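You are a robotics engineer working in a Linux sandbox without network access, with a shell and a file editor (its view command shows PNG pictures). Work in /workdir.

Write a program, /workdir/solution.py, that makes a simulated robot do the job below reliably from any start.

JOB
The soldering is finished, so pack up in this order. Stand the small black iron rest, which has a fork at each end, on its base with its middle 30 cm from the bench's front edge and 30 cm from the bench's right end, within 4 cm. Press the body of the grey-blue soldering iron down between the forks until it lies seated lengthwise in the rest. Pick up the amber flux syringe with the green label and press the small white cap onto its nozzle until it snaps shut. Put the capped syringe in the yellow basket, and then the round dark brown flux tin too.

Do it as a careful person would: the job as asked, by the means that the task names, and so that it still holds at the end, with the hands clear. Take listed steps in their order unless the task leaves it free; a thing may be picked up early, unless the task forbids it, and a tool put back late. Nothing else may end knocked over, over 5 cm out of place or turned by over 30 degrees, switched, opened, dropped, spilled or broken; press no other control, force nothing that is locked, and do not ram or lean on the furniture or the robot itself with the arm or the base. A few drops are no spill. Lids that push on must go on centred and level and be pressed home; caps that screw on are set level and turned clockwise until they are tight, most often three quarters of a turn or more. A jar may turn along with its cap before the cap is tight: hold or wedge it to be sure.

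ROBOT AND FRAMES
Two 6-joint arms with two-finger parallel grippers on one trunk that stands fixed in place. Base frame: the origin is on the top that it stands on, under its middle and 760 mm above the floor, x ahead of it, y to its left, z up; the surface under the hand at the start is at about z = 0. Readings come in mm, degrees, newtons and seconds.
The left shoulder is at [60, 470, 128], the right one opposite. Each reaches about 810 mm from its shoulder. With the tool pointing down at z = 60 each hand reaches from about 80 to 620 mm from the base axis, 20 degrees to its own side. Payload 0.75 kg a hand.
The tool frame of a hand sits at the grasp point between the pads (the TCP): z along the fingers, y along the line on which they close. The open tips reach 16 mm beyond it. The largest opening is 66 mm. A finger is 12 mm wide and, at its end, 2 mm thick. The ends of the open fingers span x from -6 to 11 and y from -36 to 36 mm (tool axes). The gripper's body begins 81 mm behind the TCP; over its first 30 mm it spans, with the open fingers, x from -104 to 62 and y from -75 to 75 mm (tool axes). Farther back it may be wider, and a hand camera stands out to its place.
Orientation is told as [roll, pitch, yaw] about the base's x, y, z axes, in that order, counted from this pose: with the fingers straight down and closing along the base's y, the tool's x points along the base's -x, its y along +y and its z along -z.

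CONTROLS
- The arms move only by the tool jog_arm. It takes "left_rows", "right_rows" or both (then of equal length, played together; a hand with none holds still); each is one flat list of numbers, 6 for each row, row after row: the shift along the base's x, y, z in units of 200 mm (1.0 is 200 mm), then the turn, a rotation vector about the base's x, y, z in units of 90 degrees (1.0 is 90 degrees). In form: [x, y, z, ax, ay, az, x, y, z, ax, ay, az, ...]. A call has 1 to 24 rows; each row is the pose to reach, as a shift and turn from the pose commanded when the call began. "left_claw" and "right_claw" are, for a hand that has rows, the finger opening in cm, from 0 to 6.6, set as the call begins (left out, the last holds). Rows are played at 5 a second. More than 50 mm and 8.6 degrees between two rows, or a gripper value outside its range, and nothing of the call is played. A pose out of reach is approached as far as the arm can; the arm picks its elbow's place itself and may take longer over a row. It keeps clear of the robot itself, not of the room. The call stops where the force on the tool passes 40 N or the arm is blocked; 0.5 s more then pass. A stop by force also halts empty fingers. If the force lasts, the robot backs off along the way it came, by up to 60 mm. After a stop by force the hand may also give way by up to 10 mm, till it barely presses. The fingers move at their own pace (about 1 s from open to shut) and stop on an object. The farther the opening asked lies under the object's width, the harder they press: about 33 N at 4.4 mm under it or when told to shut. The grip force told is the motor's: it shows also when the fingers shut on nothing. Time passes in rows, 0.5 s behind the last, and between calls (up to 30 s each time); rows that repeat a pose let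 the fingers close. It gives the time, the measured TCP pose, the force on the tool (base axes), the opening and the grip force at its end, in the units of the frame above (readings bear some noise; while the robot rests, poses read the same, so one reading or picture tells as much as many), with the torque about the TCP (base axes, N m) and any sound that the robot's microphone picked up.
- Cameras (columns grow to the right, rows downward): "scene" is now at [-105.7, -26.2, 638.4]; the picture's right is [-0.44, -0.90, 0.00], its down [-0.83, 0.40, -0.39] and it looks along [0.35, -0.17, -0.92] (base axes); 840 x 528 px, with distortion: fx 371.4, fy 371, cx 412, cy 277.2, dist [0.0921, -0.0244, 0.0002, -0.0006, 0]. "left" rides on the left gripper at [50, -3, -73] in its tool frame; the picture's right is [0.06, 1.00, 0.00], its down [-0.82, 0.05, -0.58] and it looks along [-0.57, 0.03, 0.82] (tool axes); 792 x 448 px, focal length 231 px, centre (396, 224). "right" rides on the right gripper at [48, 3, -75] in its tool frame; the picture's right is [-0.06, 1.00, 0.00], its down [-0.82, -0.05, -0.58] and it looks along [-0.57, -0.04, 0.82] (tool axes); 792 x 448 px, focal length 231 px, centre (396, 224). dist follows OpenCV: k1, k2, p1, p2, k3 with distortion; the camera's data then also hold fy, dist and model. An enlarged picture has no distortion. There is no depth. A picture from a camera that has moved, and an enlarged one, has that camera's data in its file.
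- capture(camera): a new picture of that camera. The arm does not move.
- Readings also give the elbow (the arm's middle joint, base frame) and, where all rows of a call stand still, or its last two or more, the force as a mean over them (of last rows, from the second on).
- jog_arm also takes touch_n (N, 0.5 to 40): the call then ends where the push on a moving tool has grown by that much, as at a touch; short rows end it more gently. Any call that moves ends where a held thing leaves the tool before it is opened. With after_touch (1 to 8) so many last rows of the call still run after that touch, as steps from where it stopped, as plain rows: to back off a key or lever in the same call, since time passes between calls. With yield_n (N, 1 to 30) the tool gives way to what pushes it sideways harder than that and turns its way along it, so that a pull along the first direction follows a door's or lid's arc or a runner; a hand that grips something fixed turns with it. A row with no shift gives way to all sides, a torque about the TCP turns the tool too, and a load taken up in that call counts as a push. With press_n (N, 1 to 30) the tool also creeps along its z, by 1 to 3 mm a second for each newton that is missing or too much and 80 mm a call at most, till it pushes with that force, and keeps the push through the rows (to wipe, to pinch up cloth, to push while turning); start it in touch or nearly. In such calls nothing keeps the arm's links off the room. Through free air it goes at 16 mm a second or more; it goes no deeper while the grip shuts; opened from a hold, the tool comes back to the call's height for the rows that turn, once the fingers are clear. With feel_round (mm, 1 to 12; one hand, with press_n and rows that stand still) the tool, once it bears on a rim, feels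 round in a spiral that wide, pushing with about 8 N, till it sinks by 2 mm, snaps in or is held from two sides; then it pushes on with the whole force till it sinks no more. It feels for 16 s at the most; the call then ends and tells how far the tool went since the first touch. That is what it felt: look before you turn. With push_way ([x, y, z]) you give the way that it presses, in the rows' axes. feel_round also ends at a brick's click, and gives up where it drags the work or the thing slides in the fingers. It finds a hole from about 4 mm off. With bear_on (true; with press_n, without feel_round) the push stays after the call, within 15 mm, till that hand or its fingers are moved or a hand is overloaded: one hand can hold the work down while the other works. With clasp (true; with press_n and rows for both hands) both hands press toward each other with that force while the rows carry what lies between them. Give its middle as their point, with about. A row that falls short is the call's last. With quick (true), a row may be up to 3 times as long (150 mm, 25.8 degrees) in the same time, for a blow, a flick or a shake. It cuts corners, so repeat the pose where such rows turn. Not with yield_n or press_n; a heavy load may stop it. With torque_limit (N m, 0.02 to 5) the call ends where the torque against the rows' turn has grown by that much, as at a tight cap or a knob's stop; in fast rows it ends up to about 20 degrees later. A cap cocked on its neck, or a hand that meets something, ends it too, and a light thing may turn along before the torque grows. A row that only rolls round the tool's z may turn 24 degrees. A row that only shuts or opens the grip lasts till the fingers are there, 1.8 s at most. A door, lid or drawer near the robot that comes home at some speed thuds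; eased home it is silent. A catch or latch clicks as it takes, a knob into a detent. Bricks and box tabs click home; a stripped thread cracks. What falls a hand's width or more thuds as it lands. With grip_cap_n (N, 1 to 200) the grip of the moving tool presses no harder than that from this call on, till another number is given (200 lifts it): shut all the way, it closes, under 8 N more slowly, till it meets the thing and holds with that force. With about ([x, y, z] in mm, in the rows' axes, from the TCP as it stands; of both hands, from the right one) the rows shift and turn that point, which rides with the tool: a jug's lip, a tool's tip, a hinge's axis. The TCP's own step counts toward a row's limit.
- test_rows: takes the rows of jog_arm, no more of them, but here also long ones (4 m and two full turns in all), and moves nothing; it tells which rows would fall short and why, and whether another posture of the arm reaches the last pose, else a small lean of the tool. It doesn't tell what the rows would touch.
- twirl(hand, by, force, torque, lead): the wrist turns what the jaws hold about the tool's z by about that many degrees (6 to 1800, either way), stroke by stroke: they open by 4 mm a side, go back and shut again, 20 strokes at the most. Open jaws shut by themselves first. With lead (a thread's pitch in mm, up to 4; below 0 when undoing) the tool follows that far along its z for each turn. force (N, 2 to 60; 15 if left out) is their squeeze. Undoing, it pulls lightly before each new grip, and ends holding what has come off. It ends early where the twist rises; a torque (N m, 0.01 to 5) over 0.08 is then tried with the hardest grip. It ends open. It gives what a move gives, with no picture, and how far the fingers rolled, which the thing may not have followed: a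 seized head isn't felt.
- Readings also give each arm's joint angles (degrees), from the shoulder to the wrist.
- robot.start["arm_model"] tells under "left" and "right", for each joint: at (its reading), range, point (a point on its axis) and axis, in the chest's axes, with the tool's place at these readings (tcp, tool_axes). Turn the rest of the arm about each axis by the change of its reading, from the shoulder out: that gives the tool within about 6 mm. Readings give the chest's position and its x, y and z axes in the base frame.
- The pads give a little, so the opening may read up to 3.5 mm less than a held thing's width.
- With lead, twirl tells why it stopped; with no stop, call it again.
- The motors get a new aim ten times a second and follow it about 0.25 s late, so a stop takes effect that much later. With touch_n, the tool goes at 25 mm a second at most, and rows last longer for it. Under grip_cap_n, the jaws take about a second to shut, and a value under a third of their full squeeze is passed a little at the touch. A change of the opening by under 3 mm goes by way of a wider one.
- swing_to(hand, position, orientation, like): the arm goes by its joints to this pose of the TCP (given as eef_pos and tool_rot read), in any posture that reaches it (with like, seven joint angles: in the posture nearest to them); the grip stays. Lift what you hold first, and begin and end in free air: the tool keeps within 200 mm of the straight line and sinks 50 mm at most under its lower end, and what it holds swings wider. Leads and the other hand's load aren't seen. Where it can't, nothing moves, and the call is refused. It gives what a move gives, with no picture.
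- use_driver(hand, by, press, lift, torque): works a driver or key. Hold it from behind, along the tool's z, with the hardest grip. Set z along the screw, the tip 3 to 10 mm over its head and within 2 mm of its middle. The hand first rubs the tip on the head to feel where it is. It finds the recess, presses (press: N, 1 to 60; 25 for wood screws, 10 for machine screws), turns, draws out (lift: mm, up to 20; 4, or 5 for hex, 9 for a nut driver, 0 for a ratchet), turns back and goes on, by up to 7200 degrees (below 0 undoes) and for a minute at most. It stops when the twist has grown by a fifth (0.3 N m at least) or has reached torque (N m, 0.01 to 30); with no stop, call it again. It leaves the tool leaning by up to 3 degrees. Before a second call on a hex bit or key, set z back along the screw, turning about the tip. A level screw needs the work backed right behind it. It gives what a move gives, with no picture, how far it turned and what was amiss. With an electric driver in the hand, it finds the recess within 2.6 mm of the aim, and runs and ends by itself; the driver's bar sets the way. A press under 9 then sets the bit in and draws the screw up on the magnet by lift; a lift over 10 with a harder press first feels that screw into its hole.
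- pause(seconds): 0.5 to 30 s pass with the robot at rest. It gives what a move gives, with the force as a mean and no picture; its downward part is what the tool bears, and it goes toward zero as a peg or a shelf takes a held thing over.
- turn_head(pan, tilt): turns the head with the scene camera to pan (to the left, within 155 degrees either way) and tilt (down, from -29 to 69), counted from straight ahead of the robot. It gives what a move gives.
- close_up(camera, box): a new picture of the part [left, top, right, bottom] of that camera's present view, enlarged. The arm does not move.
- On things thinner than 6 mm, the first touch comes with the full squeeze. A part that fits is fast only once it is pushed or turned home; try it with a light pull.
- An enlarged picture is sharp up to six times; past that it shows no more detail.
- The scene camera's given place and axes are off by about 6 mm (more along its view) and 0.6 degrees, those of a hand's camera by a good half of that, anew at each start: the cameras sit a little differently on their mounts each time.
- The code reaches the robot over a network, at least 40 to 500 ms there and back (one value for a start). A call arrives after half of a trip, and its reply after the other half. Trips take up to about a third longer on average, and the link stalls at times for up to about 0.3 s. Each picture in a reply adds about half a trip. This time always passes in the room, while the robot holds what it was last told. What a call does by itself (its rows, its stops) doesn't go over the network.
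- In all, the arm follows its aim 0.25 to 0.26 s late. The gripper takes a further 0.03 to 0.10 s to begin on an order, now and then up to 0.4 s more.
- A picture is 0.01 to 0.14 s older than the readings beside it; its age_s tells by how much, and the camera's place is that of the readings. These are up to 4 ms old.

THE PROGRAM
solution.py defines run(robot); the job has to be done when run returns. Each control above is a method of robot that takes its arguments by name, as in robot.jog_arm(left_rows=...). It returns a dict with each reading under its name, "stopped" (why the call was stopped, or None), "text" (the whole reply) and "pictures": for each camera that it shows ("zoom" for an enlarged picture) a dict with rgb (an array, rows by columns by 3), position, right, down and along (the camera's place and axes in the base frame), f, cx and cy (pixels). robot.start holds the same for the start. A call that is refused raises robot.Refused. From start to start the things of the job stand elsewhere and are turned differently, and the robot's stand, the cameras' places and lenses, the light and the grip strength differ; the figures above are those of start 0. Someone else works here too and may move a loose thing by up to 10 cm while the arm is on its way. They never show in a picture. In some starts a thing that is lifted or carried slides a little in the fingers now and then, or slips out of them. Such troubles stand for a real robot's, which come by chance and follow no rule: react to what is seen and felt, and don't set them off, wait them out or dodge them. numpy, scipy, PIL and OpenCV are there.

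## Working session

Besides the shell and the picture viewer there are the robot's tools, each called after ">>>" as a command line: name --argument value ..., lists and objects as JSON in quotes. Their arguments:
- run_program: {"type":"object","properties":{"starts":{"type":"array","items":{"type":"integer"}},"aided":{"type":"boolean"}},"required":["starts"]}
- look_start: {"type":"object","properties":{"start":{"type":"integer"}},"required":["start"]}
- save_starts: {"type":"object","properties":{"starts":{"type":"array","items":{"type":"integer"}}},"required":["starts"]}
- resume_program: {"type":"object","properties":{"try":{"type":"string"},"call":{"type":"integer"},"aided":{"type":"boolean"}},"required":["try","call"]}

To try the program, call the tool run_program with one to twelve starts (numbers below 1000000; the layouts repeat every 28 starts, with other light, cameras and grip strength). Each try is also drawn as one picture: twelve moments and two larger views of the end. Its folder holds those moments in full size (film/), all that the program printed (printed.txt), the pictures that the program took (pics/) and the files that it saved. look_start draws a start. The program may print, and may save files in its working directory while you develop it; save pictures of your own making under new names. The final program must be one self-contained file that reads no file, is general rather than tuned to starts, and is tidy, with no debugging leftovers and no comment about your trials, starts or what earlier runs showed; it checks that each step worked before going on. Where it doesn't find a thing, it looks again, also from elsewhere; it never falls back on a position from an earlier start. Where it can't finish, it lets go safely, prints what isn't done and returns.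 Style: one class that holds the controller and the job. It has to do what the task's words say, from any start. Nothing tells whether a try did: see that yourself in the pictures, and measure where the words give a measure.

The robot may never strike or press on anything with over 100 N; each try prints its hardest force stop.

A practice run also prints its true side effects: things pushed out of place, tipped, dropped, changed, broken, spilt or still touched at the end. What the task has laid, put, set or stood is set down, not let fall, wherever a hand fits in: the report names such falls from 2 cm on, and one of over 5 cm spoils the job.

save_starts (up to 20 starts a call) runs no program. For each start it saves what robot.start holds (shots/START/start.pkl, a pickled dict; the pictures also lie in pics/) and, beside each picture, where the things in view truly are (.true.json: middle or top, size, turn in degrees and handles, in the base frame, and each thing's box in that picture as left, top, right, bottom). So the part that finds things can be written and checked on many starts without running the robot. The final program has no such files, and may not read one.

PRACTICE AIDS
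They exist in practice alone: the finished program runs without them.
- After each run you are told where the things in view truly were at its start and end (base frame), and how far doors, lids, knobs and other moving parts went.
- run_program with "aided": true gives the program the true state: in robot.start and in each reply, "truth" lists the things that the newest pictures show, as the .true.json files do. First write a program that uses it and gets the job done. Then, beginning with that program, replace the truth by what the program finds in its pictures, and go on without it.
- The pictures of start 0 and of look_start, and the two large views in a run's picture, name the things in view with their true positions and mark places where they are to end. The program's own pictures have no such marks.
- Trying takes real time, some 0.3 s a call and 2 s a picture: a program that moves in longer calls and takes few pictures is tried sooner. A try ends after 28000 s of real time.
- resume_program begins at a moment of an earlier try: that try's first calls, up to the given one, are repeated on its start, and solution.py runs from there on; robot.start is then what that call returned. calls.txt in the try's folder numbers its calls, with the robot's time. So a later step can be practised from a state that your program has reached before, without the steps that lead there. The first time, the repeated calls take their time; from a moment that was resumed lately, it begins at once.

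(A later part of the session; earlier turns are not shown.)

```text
truly, at the end (base frame, mm): soldering iron rest middle [236.0, -221.0, 14.0], turned -47.0 degrees; repair bench top [294.0, 117.0, 0.0], turned -90.0 degrees; cordless soldering iron middle [243.0, -230.0, 27.0], turned -47.0 degrees; iron rest top [240.0, -226.0, 18.0], turned -47.0 degrees; flux syringe middle [265.0, 163.0, 37.0], turned 173.0 degrees; yellow basket middle [271.0, 123.0, 47.0], turned -88.0 degrees; burnt flux tin middle [273.0, 196.0, 29.0], turned -179.0 degrees; red opened phone middle [260.0, 300.0, 4.0], turned 0.0 degrees; charging board middle [280.0, -370.0, 3.0], turned -90.0 degrees; long tweezers middle [288.0, 199.0, 98.0], turned -90.0 degrees; syringe cap middle [227.0, 168.0, 68.0], turned 83.0 degrees; soldering iron power button middle [196.0, -180.0, 36.0], slid to -0.0 (shut 0.0, open 2.0); yellow tester screwdriver middle [408.0, 471.0, 9.0], turned 40.0 degrees; dark rubber block middle [273.0, 118.0, 101.0], turned -85.0 degrees; blue pry tool middle [249.0, 146.0, 9.0], turned -86.0 degrees; charger power button middle [427.0, -282.0, 25.0], slid to -0.0 (shut 0.0, open 2.0)
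truly, parts that move: power bank button slides from 0 (shut) to 2 (open) mm: -0 at the start, -0 to -0 on the way, -0 at the end; charger power button slides from 0 (shut) to 2 (open) mm: -0 at the start, -0 to -0 on the way, -0 at the end; soldering iron power button slides from 0 (shut) to 2 (open) mm: -0 at the start, -0 to -0 on the way, -0 at the end; hot plate dial turns from -50 (shut) to 50 (open) degrees: -50 at the start, -50 to -50 on the way, -50 at the end; charger lid turns from 0 (shut) to 105 (open) degrees: -0 at the start, -0 to -0 on the way, -0 at the end; hot plate power button slides from 0 (shut) to 2 (open) mm: -0 at the start, -0 to -0 on the way, -0 at the end; left phone screw turns from 0 (shut) to 1080 (open) degrees: 1080 at the start, 1080 to 1080 on the way, 1080 at the end
Looking again, because the tin is not where it was

start 88: the program ran to its end; ended at 559 s after 275 calls; force stops 0; side effects: none; picture: runs/029_start88/film.png
truly, at the start (base frame, mm): soldering iron rest middle [315.0, -252.0, 14.0], turned -57.0 degrees; repair bench top [294.0, 117.0, 0.0], turned -90.0 degrees; cordless soldering iron middle [62.0, -297.0, 9.0], turned -87.0 degrees; iron rest top [318.0, -257.0, 18.0], turned -57.0 degrees; flux syringe middle [121.0, -166.0, 9.0], turned -81.0 degrees; yellow basket middle [275.0, 120.0, 47.0], turned -90.0 degrees; burnt flux tin middle [34.0, 91.0, 5.0], turned 162.0 degrees; power bank button middle [364.0, -395.0, 19.0], slid to -0.0 (shut 0.0, open 2.0); yellow tester screwdriver middle [408.0, 471.0, 9.0], turned 40.0 degrees; green precision screwdriver middle [475.0, 421.0, 10.0], turned -6.0 degrees; yellow precision screwdriver middle [471.0, 465.0, 10.0], turned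 -156.0 degrees; black SIM tray middle [461.0, 480.0, 3.0], turned 118.0 degrees; charger power button middle [427.0, -282.0, 25.0], slid to -0.0 (shut 0.0, open 2.0); wireless power bank middle [445.0, -370.0, 9.0], turned -90.0 degrees; charging board middle [280.0, -370.0, 3.0], turned -90.0 degrees; thin grey flex strip middle [470.0, 400.0, 3.0], turned -16.0 degrees
truly, at the end (base frame, mm): soldering iron rest middle [234.0, -221.0, 14.0], turned -58.0 degrees; repair bench top [294.0, 117.0, 0.0], turned -90.0 degrees; cordless soldering iron middle [238.0, -230.0, 27.0], turned -59.0 degrees; iron rest top [237.0, -227.0, 18.0], turned -58.0 degrees; flux syringe middle [270.0, 147.0, 36.0], turned -165.0 degrees; yellow basket middle [275.0, 120.0, 47.0], turned -90.0 degrees; burnt flux tin middle [281.0, 184.0, 30.0], turned 14.0 degrees; charging board middle [280.0, -370.0, 3.0], turned -90.0 degrees; red opened phone middle [260.0, 300.0, 4.0], turned 0.0 degrees; long tweezers middle [294.0, 196.0, 98.0], turned -92.0 degrees; power bank button middle [364.0, -395.0, 19.0], slid to -0.0 (shut 0.0, open 2.0); soldering iron power button middle [203.0, -172.0, 36.0], slid to -0.0 (shut 0.0, open 2.0); syringe cap middle [232.0, 135.0, 66.0], turned -76.0 degrees; yellow tester screwdriver middle [408.0, 471.0, 9.0], turned 40.0 degrees; dark rubber block middle [276.0, 116.0, 101.0], turned -87.0 degrees; blue pry tool middle [255.0, 144.0, 9.0], turned -90.0 degrees
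truly, parts that move: power bank button slides from 0 (shut) to 2 (open) mm: -0 at the start, -0 to -0 on the way, -0 at the end; charger power button slides from 0 (shut) to 2 (open) mm: -0 at the start, -0 to -0 on the way, -0 at the end; soldering iron power button slides from 0 (shut) to 2 (open) mm: -0 at the start, -0 to -0 on the way, -0 at the end; charger lid turns from 0 (shut) to 105 (open) degrees: -0 at the start, -0 to -0 on the way, -0 at the end; hot plate dial turns from -50 (shut) to 50 (open) degrees: -50 at the start, -50 to -50 on the way, -50 at the end; hot plate power button slides from 0 (shut) to 2 (open) mm: -0 at the start, -0 to -0 on the way, -0 at the end
Looking again, because the load of the left hand has slipped
Looking again, because the right arm was stopped in row 3 (left hand): the held thing left the tool; the commanded pose is now the measured one

start 89: the program ran to its end; ended at 862 s after 417 calls; force stops 1, the hardest at 40 N; side effects: none; picture: runs/029_start89/film.png
truly, at the start (base frame, mm): soldering iron rest middle [230.0, -236.0, 14.0], turned 88.0 degrees; repair bench top [194.0, 17.0, 0.0], turned -90.0 degrees; cordless soldering iron middle [-85.0, -354.0, 9.0], turned 14.0 degrees; iron rest top [230.0, -230.0, 18.0], turned 88.0 degrees; flux syringe middle [21.0, -266.0, 9.0], turned -81.0 degrees; yellow basket middle [175.0, 20.0, 47.0], turned -90.0 degrees; burnt flux tin middle [-93.0, -105.0, 5.0], turned 144.0 degrees; battery charger plug middle [540.0, -430.0, 110.0], turned -90.0 degrees; charger lid middle [386.0, -349.0, 33.0], turned to -0.0 degrees (shut 0.0, open 105.0); charger power button middle [327.0, -382.0, 25.0], slid to -0.0 (shut 0.0, open 2.0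); screen hot plate plug middle [540.0, -260.0, 110.0], turned -90.0 degrees; wireless power bank middle [345.0, -470.0, 9.0], turned -90.0 degrees; battery charger middle [375.0, -350.0, 14.0], turned -90.0 degrees; blue rear housing middle [326.0, 490.0, 10.0], turned 48.0 degrees; battery charger cord middle [502.0, -414.0, 23.0]; power bank button middle [264.0, -495.0, 19.0], slid to -0.0 (shut 0.0, open 2.0)
truly, at the end (base frame, mm): soldering iron rest middle [139.0, -325.0, 14.0], turned -35.0 degrees; repair bench top [194.0, 17.0, 0.0], turned -90.0 degrees; cordless soldering iron middle [146.0, -332.0, 27.0], turned -36.0 degrees; iron rest top [143.0, -329.0, 18.0], turned -35.0 degrees; flux syringe middle [166.0, 58.0, 15.0], turned 155.0 degrees; yellow basket middle [169.0, 24.0, 47.0], turned -87.0 degrees; burnt flux tin middle [154.0, 93.0, 35.0], turned 12.0 degrees; yellow tester screwdriver middle [308.0, 371.0, 9.0], turned 40.0 degrees; charger power button middle [327.0, -382.0, 25.0], slid to -0.0 (shut 0.0, open 2.0); soldering iron power button middle [91.0, -293.0, 36.0], slid to -0.0 (shut 0.0, open 2.0); power bank button middle [264.0, -495.0, 19.0], slid to -0.0 (shut 0.0, open 2.0); green precision screwdriver middle [375.0, 321.0, 10.0], turned -6.0 degrees; charger lid middle [386.0, -349.0, 33.0], turned to -0.0 degrees (shut 0.0, open 105.0); charging board middle [180.0, -470.0, 3.0], turned -90.0 degrees; black SIM tray middle [361.0, 380.0, 3.0], turned 118.0 degrees; battery charger middle [375.0, -350.0, 14.0], turned -90.0 degrees
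truly, parts that move: charger lid turns from 0 (shut) to 105 (open) degrees: -0 at the start, -0 to -0 on the way, -0 at the end; charger power button slides from 0 (shut) to 2 (open) mm: -0 at the start, -0 to -0 on the way, -0 at the end; power bank button slides from 0 (shut) to 2 (open) mm: -0 at the start, -0 to -0 on the way, -0 at the end; hot plate dial turns from -50 (shut) to 50 (open) degrees: -50 at the start, -50 to -50 on the way, -50 at the end; hot plate power button slides from 0 (shut) to 2 (open) mm: -0 at the start, -0 to -0 on the way, -0 at the end; soldering iron power button slides from 0 (shut) to 2 (open) mm: -0 at the start, -0 to -0 on the way, -0 at the end
Looking again, because the rest is not where it was
Looking again, because the right arm was stopped in row 23 (right hand): the held thing left the tool; the commanded pose is now the measured one
Looking again, because the right arm was stopped in row 9 (right hand): the held thing left the tool; the commanded pose is now the measured one
Looking again, because the right arm was stopped in row 7 (right hand): the force on the tool passed its limit at 40 N (the readings are from after the stop); the commanded pose is now the measured one

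start 90: the program ran to its end; ended at 518 s after 221 calls; force stops 0; side effects: none; picture: runs/029_start90/film.png
truly, at the start (base frame, mm): soldering iron rest middle [365.0, -101.0, 14.0], turned -138.0 degrees; repair bench top [294.0, 117.0, 0.0], turned -90.0 degrees; cordless soldering iron middle [110.0, -303.0, 9.0], turned -90.0 degrees; iron rest top [361.0, -105.0, 18.0], turned -138.0 degrees; flux syringe middle [121.0, -166.0, 9.0], turned -81.0 degrees; yellow basket middle [275.0, 120.0, 47.0], turned -90.0 degrees; burnt flux tin middle [146.0, -30.0, 5.0], turned -56.0 degrees; yellow tester screwdriver middle [408.0, 471.0, 9.0], turned 40.0 degrees; power bank button middle [364.0, -395.0, 19.0], slid to -0.0 (shut 0.0, open 2.0); charging board middle [280.0, -370.0, 3.0], turned -90.0 degrees; charger power button middle [427.0, -282.0, 25.0], slid to -0.0 (shut 0.0, open 2.0); green precision screwdriver middle [475.0, 421.0, 10.0], turned -6.0 degrees; black SIM tray middle [461.0, 480.0, 3.0], turned 118.0 degrees; charger lid middle [486.0, -249.0, 33.0], turned to -0.0 degrees (shut 0.0, open 105.0); blue rear housing middle [426.0, 590.0, 10.0], turned 48.0 degrees; wireless power bank middle [445.0, -370.0, 9.0], turned -90.0 degrees
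truly, at the end (base frame, mm): soldering iron rest middle [238.0, -221.0, 14.0], turned -139.0 degrees; repair bench top [294.0, 117.0, 0.0], turned -90.0 degrees; cordless soldering iron middle [231.0, -228.0, 27.0], turned -138.0 degrees; iron rest top [233.0, -225.0, 18.0], turned -139.0 degrees; flux syringe middle [270.0, 168.0, 37.0], turned 180.0 degrees; yellow basket middle [274.0, 120.0, 47.0], turned -90.0 degrees; burnt flux tin middle [284.0, 190.0, 29.0], turned 169.0 degrees; red opened phone middle [260.0, 300.0, 4.0], turned 0.0 degrees; charging board middle [280.0, -370.0, 3.0], turned -90.0 degrees; long tweezers middle [294.0, 196.0, 98.0], turned -92.0 degrees; syringe cap middle [231.0, 168.0, 67.0], turned 90.0 degrees; soldering iron power button middle [282.0, -183.0, 36.0], slid to -0.0 (shut 0.0, open 2.0); yellow tester screwdriver middle [408.0, 471.0, 9.0], turned 40.0 degrees; dark rubber block middle [276.0, 116.0, 101.0], turned -87.0 degrees; charger power button middle [427.0, -282.0, 25.0], slid to -0.0 (shut 0.0, open 2.0); blue pry tool middle [255.0, 144.0, 9.0], turned -90.0 degrees
truly, parts that move: power bank button slides from 0 (shut) to 2 (open) mm: -0 at the start, -0 to -0 on the way, -0 at the end; charger power button slides from 0 (shut) to 2 (open) mm: -0 at the start, -0 to -0 on the way, -0 at the end; charger lid turns from 0 (shut) to 105 (open) degrees: -0 at the start, -0 to -0 on the way, -0 at the end; left phone screw turns from 0 (shut) to 1080 (open) degrees: 1080 at the start, 1080 to 1080 on the way, 1080 at the end; soldering iron power button slides from 0 (shut) to 2 (open) mm: -0 at the start, -0 to -0 on the way, -0 at the end; hot plate dial turns from -50 (shut) to 50 (open) degrees: -50 at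 the start, -50 to -50 on the way, -50 at the end; hot plate power button slides from 0 (shut) to 2 (open) mm: -0 at the start, -0 to -0 on the way, -0 at the end

start 91: the program ran to its end; ended at 549 s after 249 calls; force stops 0; side effects: none; picture: runs/029_start91/film.png
truly, at the start (base frame, mm): soldering iron rest middle [346.0, -171.0, 14.0], turned 83.0 degrees; repair bench top [294.0, 117.0, 0.0], turned -90.0 degrees; cordless soldering iron middle [-9.0, -247.0, 9.0], turned -106.0 degrees; iron rest top [347.0, -165.0, 18.0], turned 83.0 degrees; flux syringe middle [121.0, -166.0, 9.0], turned -81.0 degrees; yellow basket middle [275.0, 120.0, 47.0], turned -90.0 degrees; burnt flux tin middle [52.0, -96.0, 5.0], turned 156.0 degrees; power bank button middle [364.0, -395.0, 19.0], slid to -0.0 (shut 0.0, open 2.0); yellow tester screwdriver middle [408.0, 471.0, 9.0], turned 40.0 degrees; wireless power bank middle [445.0, -370.0, 9.0], turned -90.0 degrees; charging board middle [280.0, -370.0, 3.0], turned -90.0 degrees; charger power button middle [427.0, -282.0, 25.0], slid to -0.0 (shut 0.0, open 2.0); green precision screwdriver middle [475.0, 421.0, 10.0], turned -6.0 degrees; black SIM tray middle [461.0, 480.0, 3.0], turned 118.0 degrees; blue rear housing middle [426.0, 590.0, 10.0], turned 48.0 degrees; long tweezers middle [294.0, 196.0, 98.0], turned -92.0 degrees
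truly, at the end (base frame, mm): soldering iron rest middle [238.0, -221.0, 14.0], turned 77.0 degrees; repair bench top [294.0, 117.0, 0.0], turned -90.0 degrees; cordless soldering iron middle [240.0, -212.0, 27.0], turned 76.0 degrees; iron rest top [239.0, -215.0, 18.0], turned 77.0 degrees; flux syringe middle [266.0, 146.0, 36.0], turned -164.0 degrees; yellow basket middle [272.0, 122.0, 47.0], turned -89.0 degrees; burnt flux tin middle [273.0, 183.0, 30.0], turned -178.0 degrees; soldering iron power button middle [223.0, -278.0, 36.0], slid to -0.0 (shut 0.0, open 2.0); red opened phone middle [260.0, 300.0, 4.0], turned 0.0 degrees; long tweezers middle [289.0, 199.0, 98.0], turned -90.0 degrees; charging board middle [280.0, -370.0, 3.0], turned -90.0 degrees; syringe cap middle [229.0, 134.0, 66.0], turned -73.0 degrees; dark rubber block middle [273.0, 118.0, 101.0], turned -85.0 degrees; yellow tester screwdriver middle [408.0, 471.0, 9.0], turned 40.0 degrees; blue pry tool middle [247.0, 145.0, 9.0], turned -85.0 degrees; charger power button middle [427.0, -282.0, 25.0], slid to -0.0 (shut 0.0, open 2.0)
truly, parts that move: power bank button slides from 0 (shut) to 2 (open) mm: -0 at the start, -0 to -0 on the way, -0 at the end; charger power button slides from 0 (shut) to 2 (open) mm: -0 at the start, -0 to -0 on the way, -0 at the end; right phone screw turns from 0 (shut) to 1080 (open) degrees: 1080 at the start, 1080 to 1080 on the way, 1080 at the end; left phone screw turns from 0 (shut) to 1080 (open) degrees: 1080 at the start, 1080 to 1080 on the way, 1080 at the end; soldering iron power button slides from 0 (shut) to 2 (open) mm: -0 at the start, -0 to -0 on the way, -0 at the end; hot plate dial turns from -50 (shut) to 50 (open) degrees: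 -50 at the start, -50 to -50 on the way, -50 at the end; charger lid turns from 0 (shut) to 105 (open) degrees: -0 at the start, -0 to -0 on the way, -0 at the end; hot plate power button slides from 0 (shut) to 2 (open) mm: -0 at the start, -0 to -0 on the way, -0 at the end
Looking again, because the rest is not where it was

start 92: the program ran to its end; ended at 593 s after 303 calls; force stops 0; side effects: none; picture: runs/029_start92/film.png
truly, at the start (base frame, mm): soldering iron rest middle [296.0, -154.0, 14.0], turned 5.0 degrees; repair bench top [294.0, 68.0, 0.0], turned -90.0 degrees; cordless soldering iron middle [81.0, -313.0, 9.0], turned -18.0 degrees; iron rest top [302.0, -153.0, 18.0], turned 5.0 degrees; flux syringe middle [121.0, -216.0, 9.0], turned -81.0 degrees; yellow basket middle [274.0, 70.0, 47.0], turned -90.0 degrees; burnt flux tin middle [130.0, -64.0, 5.0], turned 16.0 degrees; yellow tester screwdriver middle [408.0, 421.0, 9.0], turned 40.0 degrees; blue rear housing middle [426.0, 540.0, 10.0], turned 48.0 degrees; black SIM tray middle [461.0, 430.0, 3.0], turned 118.0 degrees; green precision screwdriver middle [475.0, 371.0, 10.0], turned -6.0 degrees; yellow precision screwdriver middle [471.0, 415.0, 10.0], turned -156.0 degrees; charging board middle [280.0, -420.0, 3.0], turned -90.0 degrees; charger power button middle [427.0, -332.0, 25.0], slid to -0.0 (shut 0.0, open 2.0); black and silver mid-frame middle [499.0, 519.0, 5.0], turned -26.0 degrees; power bank button middle [364.0, -445.0, 19.0], slid to -0.0 (shut 0.0, open 2.0)
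truly, at the end (base frame, mm): soldering iron rest middle [235.0, -270.0, 14.0], turned 20.0 degrees; repair bench top [294.0, 68.0, 0.0], turned -90.0 degrees; cordless soldering iron middle [243.0, -269.0, 27.0], turned 20.0 degrees; iron rest top [241.0, -268.0, 18.0], turned 20.0 degrees; flux syringe middle [275.0, 108.0, 19.0], turned 163.0 degrees; yellow basket middle [275.0, 70.0, 47.0], turned -90.0 degrees; burnt flux tin middle [273.0, 122.0, 28.0], turned 130.0 degrees; soldering iron power button middle [180.0, -292.0, 36.0], slid to -0.0 (shut 0.0, open 2.0); charging board middle [280.0, -420.0, 3.0], turned -90.0 degrees; red opened phone middle [260.0, 250.0, 4.0], turned 0.0 degrees; power bank button middle [364.0, -445.0, 19.0], slid to -0.0 (shut 0.0, open 2.0); yellow tester screwdriver middle [408.0, 421.0, 9.0], turned 40.0 degrees; long tweezers middle [294.0, 146.0, 98.0], turned -92.0 degrees; charger power button middle [427.0, -332.0, 25.0], slid to -0.0 (shut 0.0, open 2.0); wireless power bank middle [445.0, -420.0, 9.0], turned -90.0 degrees; green precision screwdriver middle [475.0, 371.0, 10.0], turned -6.0 degrees
truly, parts that move: charger power button slides from 0 (shut) to 2 (open) mm: -0 at the start, -0 to -0 on the way, -0 at the end; power bank button slides from 0 (shut) to 2 (open) mm: -0 at the start, -0 to -0 on the way, -0 at the end; left phone screw turns from 0 (shut) to 1080 (open) degrees: 1080 at the start, 1080 to 1080 on the way, 1080 at the end; hot plate power button slides from 0 (shut) to 2 (open) mm: -0 at the start, -0 to -0 on the way, -0 at the end; soldering iron power button slides from 0 (shut) to 2 (open) mm: -0 at the start, -0 to -0 on the way, -0 at the end; hot plate dial turns from -50 (shut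) to 50 (open) degrees: -50 at the start, -50 to -50 on the way, -50 at the end; charger lid turns from 0 (shut) to 105 (open) degrees: -0 at the start, -0 to -0 on the way, -0 at the end
Looking again, because the load of the right hand has slipped
Looking again, because the right arm was stopped in row 6 (right hand): the held thing left the tool; the commanded pose is now the measured one

start 93: the program ran to its end; ended at 486 s after 222 calls; force stops 0; side effects: none; picture: runs/029_start93/film.png
truly, at the start (base frame, mm): soldering iron rest middle [291.0, -154.0, 14.0], turned -70.0 degrees; repair bench top [294.0, 117.0, 0.0], turned -90.0 degrees; cordless soldering iron middle [50.0, -263.0, 9.0], turned 108.0 degrees; iron rest top [293.0, -160.0, 18.0], turned -70.0 degrees; flux syringe middle [121.0, -166.0, 9.0], turned -81.0 degrees; yellow basket middle [275.0, 120.0, 47.0], turned -90.0 degrees; burnt flux tin middle [93.0, 63.0, 5.0], turned 83.0 degrees; yellow tester screwdriver middle [408.0, 471.0, 9.0], turned 40.0 degrees; green precision screwdriver middle [475.0, 421.0, 10.0], turned -6.0 degrees; black SIM tray middle [461.0, 480.0, 3.0], turned 118.0 degrees; blue rear housing middle [426.0, 590.0, 10.0], turned 48.0 degrees; long tweezers middle [294.0, 196.0, 98.0], turned -92.0 degrees; yellow precision screwdriver middle [471.0, 465.0, 10.0], turned -156.0 degrees; red opened phone middle [260.0, 300.0, 4.0], turned 0.0 degrees; power bank button middle [364.0, -395.0, 19.0], slid to -0.0 (shut 0.0, open 2.0); thin grey flex strip middle [470.0, 400.0, 3.0], turned -16.0 degrees
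truly, at the end (base frame, mm): soldering iron rest middle [239.0, -222.0, 14.0], turned -69.0 degrees; repair bench top [294.0, 117.0, 0.0], turned -90.0 degrees; cordless soldering iron middle [241.0, -231.0, 27.0], turned -69.0 degrees; iron rest top [241.0, -227.0, 18.0], turned -69.0 degrees; flux syringe middle [267.0, 151.0, 20.0], turned 180.0 degrees; yellow basket middle [273.0, 121.0, 47.0], turned -89.0 degrees; burnt flux tin middle [247.0, 191.0, 41.0], turned 51.0 degrees; charging board middle [280.0, -370.0, 3.0], turned -90.0 degrees; red opened phone middle [260.0, 300.0, 4.0], turned 0.0 degrees; long tweezers middle [292.0, 197.0, 98.0], turned -91.0 degrees; soldering iron power button middle [217.0, -168.0, 36.0], slid to -0.0 (shut 0.0, open 2.0); yellow tester screwdriver middle [408.0, 471.0, 9.0], turned 40.0 degrees; dark rubber block middle [275.0, 116.0, 101.0], turned -86.0 degrees; blue pry tool middle [253.0, 145.0, 9.0], turned -89.0 degrees; charger power button middle [427.0, -282.0, 25.0], slid to -0.0 (shut 0.0, open 2.0); wireless power bank middle [445.0, -370.0, 9.0], turned -90.0 degrees
truly, parts that move: power bank button slides from 0 (shut) to 2 (open) mm: -0 at the start, -0 to -0 on the way, -0 at the end; charger power button slides from 0 (shut) to 2 (open) mm: -0 at the start, -0 to -0 on the way, -0 at the end; soldering iron power button slides from 0 (shut) to 2 (open) mm: -0 at the start, -0 to -0 on the way, -0 at the end; hot plate dial turns from -50 (shut) to 50 (open) degrees: -50 at the start, -50 to -50 on the way, -50 at the end; charger lid turns from 0 (shut) to 105 (open) degrees: -0 at the start, -0 to -0 on the way, -0 at the end; hot plate power button slides from 0 (shut) to 2 (open) mm: -0 at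 the start, -0 to -0 on the way, -0 at the end

start 94: the program ran to its end; ended at 464 s after 224 calls; force stops 0; side effects: none; picture: runs/029_start94/film.png
truly, at the start (base frame, mm): soldering iron rest middle [350.0, -171.0, 14.0], turned 70.0 degrees; repair bench top [294.0, 117.0, 0.0], turned -90.0 degrees; cordless soldering iron middle [-7.0, -208.0, 9.0], turned 103.0 degrees; iron rest top [352.0, -165.0, 18.0], turned 70.0 degrees; flux syringe middle [121.0, -166.0, 9.0], turned -81.0 degrees; yellow basket middle [275.0, 120.0, 47.0], turned -90.0 degrees; burnt flux tin middle [125.0, 84.0, 5.0], turned 52.0 degrees; power bank button middle [364.0, -395.0, 19.0], slid to -0.0 (shut 0.0, open 2.0); yellow tester screwdriver middle [408.0, 471.0, 9.0], turned 40.0 degrees; charging board middle [280.0, -370.0, 3.0], turned -90.0 degrees; charger power button middle [427.0, -282.0, 25.0], slid to -0.0 (shut 0.0, open 2.0); wireless power bank middle [445.0, -370.0, 9.0], turned -90.0 degrees; green precision screwdriver middle [475.0, 421.0, 10.0], turned -6.0 degrees; black SIM tray middle [461.0, 480.0, 3.0], turned 118.0 degrees; charger lid middle [486.0, -249.0, 33.0], turned to -0.0 degrees (shut 0.0, open 105.0); blue rear housing middle [426.0, 590.0, 10.0], turned 48.0 degrees
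truly, at the end (base frame, mm): soldering iron rest middle [235.0, -221.0, 14.0], turned 70.0 degrees; repair bench top [294.0, 117.0, 0.0], turned -90.0 degrees; cordless soldering iron middle [235.0, -217.0, 27.0], turned 70.0 degrees; iron rest top [237.0, -215.0, 18.0], turned 70.0 degrees; flux syringe middle [270.0, 151.0, 37.0], turned -168.0 degrees; yellow basket middle [275.0, 120.0, 47.0], turned -90.0 degrees; burnt flux tin middle [279.0, 189.0, 30.0], turned -176.0 degrees; soldering iron power button middle [212.0, -280.0, 36.0], slid to -0.0 (shut 0.0, open 2.0); red opened phone middle [260.0, 300.0, 4.0], turned 0.0 degrees; charging board middle [280.0, -370.0, 3.0], turned -90.0 degrees; long tweezers middle [294.0, 196.0, 98.0], turned -92.0 degrees; power bank button middle [364.0, -395.0, 19.0], slid to -0.0 (shut 0.0, open 2.0); syringe cap middle [231.0, 143.0, 67.0], turned 121.0 degrees; yellow tester screwdriver middle [408.0, 471.0, 9.0], turned 40.0 degrees; dark rubber block middle [276.0, 116.0, 101.0], turned -87.0 degrees; blue pry tool middle [254.0, 144.0, 9.0], turned -89.0 degrees
truly, parts that move: power bank button slides from 0 (shut) to 2 (open) mm: -0 at the start, -0 to -0 on the way, -0 at the end; charger power button slides from 0 (shut) to 2 (open) mm: -0 at the start, -0 to -0 on the way, -0 at the end; charger lid turns from 0 (shut) to 105 (open) degrees: -0 at the start, -0 to -0 on the way, -0 at the end; soldering iron power button slides from 0 (shut) to 2 (open) mm: -0 at the start, -0 to -0 on the way, -0 at the end; hot plate dial turns from -50 (shut) to 50 (open) degrees: -50 at the start, -50 to -50 on the way, -50 at the end; hot plate power button slides from 0 (shut) to 2 (open) mm: -0 at the start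, -0 to -0 on the way, -0 at the end

start 95: the program ran to its end; ended at 593 s after 273 calls; force stops 0; side effects: none; picture: runs/029_start95/film.png
truly, at the start (base frame, mm): soldering iron rest middle [207.0, -134.0, 14.0], turned -77.0 degrees; cordless soldering iron middle [-69.0, -308.0, 9.0], turned -62.0 degrees; iron rest top [208.0, -140.0, 18.0], turned -77.0 degrees; flux syringe middle [21.0, -166.0, 9.0], turned -81.0 degrees; yellow basket middle [175.0, 120.0, 47.0], turned -90.0 degrees; battery charger plug middle [540.0, -330.0, 110.0], turned -90.0 degrees; yellow tester screwdriver middle [308.0, 471.0, 9.0], turned 40.0 degrees; green precision screwdriver middle [375.0, 421.0, 10.0], turned -6.0 degrees; yellow precision screwdriver middle [371.0, 465.0, 10.0], turned -156.0 degrees; power bank button middle [264.0, -395.0, 19.0], slid to -0.0 (shut 0.0, open 2.0); wireless power bank middle [345.0, -370.0, 9.0], turned -90.0 degrees; black SIM tray middle [361.0, 480.0, 3.0], turned 118.0 degrees; thin grey flex strip middle [370.0, 400.0, 3.0], turned -16.0 degrees; blue rear housing middle [326.0, 590.0, 10.0], turned 48.0 degrees; charger power button middle [327.0, -282.0, 25.0], slid to -0.0 (shut 0.0, open 2.0); silver SIM tray middle [412.0, 437.0, 3.0], turned -134.0 degrees
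truly, at the end (base frame, mm): soldering iron rest middle [139.0, -220.0, 14.0], turned -76.0 degrees; repair bench top [194.0, 117.0, 0.0], turned -90.0 degrees; cordless soldering iron middle [141.0, -229.0, 27.0], turned -76.0 degrees; iron rest top [141.0, -225.0, 18.0], turned -76.0 degrees; flux syringe middle [160.0, 153.0, 43.0], turned -152.0 degrees; yellow basket middle [175.0, 120.0, 47.0], turned -90.0 degrees; burnt flux tin middle [184.0, 184.0, 30.0], turned 0.0 degrees; power bank button middle [264.0, -395.0, 19.0], slid to -0.0 (shut 0.0, open 2.0); long tweezers middle [194.0, 196.0, 98.0], turned -92.0 degrees; charging board middle [180.0, -370.0, 3.0], turned -90.0 degrees; red opened phone middle [160.0, 300.0, 4.0], turned 0.0 degrees; charger power button middle [327.0, -282.0, 25.0], slid to -0.0 (shut 0.0, open 2.0); yellow tester screwdriver middle [308.0, 471.0, 9.0], turned 40.0 degrees; wireless power bank middle [345.0, -370.0, 9.0], turned -90.0 degrees; dark grey phone middle [370.0, 334.0, 9.0], turned 13.0 degrees; green precision screwdriver middle [375.0, 421.0, 10.0], turned -6.0 degrees
truly, parts that move: power bank button slides from 0 (shut) to 2 (open) mm: -0 at the start, -0 to -0 on the way, -0 at the end; charger power button slides from 0 (shut) to 2 (open) mm: -0 at the start, -0 to -0 on the way, -0 at the end; hot plate dial turns from -50 (shut) to 50 (open) degrees: -50 at the start, -50 to -50 on the way, -50 at the end; charger lid turns from 0 (shut) to 105 (open) degrees: -0 at the start, -0 to -0 on the way, -0 at the end; soldering iron power button slides from 0 (shut) to 2 (open) mm: -0 at the start, -0 to -0 on the way, -0 at the end; hot plate power button slides from 0 (shut) to 2 (open) mm: -0 at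 the start, -0 to -0 on the way, -0 at the end; left phone screw turns from 0 (shut) to 1080 (open) degrees: 1080 at the start, 1080 to 1080 on the way, 1080 at the end
```

```bash
cd /workdir; for s in 84 85 86 87 88 89 90 91 92 93 94 95; do echo "== $s: $(grep -o "heard: [a-z, ]*" runs/029_start$s/dev.txt | tr '\n' ' ')"; done; ls runs/029_start89/film; python - <<'E'
import cv2,glob,numpy as np
ims=[]
for s in range(84,96):
    f=sorted(glob.glob(f'/workdir/runs/029_start{s}/pics/*_left.png'),key=lambda f:int(f.split('/')[-1].split('_')[0]))[-1]
    im=cv2.imread(f)[20:380,200:600]; cv2.putText(im,str(s),(5,25),0,0.8,(0,0,255),2); ims.append(im)
cv2.imwrite('/workdir/pics/a.jpg',np.vstack([np.hstack(ims[i:i+4]) for i in (0,4,8)]))
E
```

```text
== 84: heard: snap 
== 85: heard: snap 
== 86: heard: snap 
== 87: heard: snap 
== 88: heard: snap 
== 89: heard: snap 
== 90: heard: snap 
== 91: heard: snap 
== 92: heard: snap 
== 93: heard: snap 
== 94: heard: snap 
== 95: heard: snap 
00_0s.png
01_72s.png
02_142s.png
03_248s.png
04_329s.png
05_394s.png
06_486s.png
07_648s.png
08_764s.png
09_844s.png
10_856s.png
11_862s.png
```

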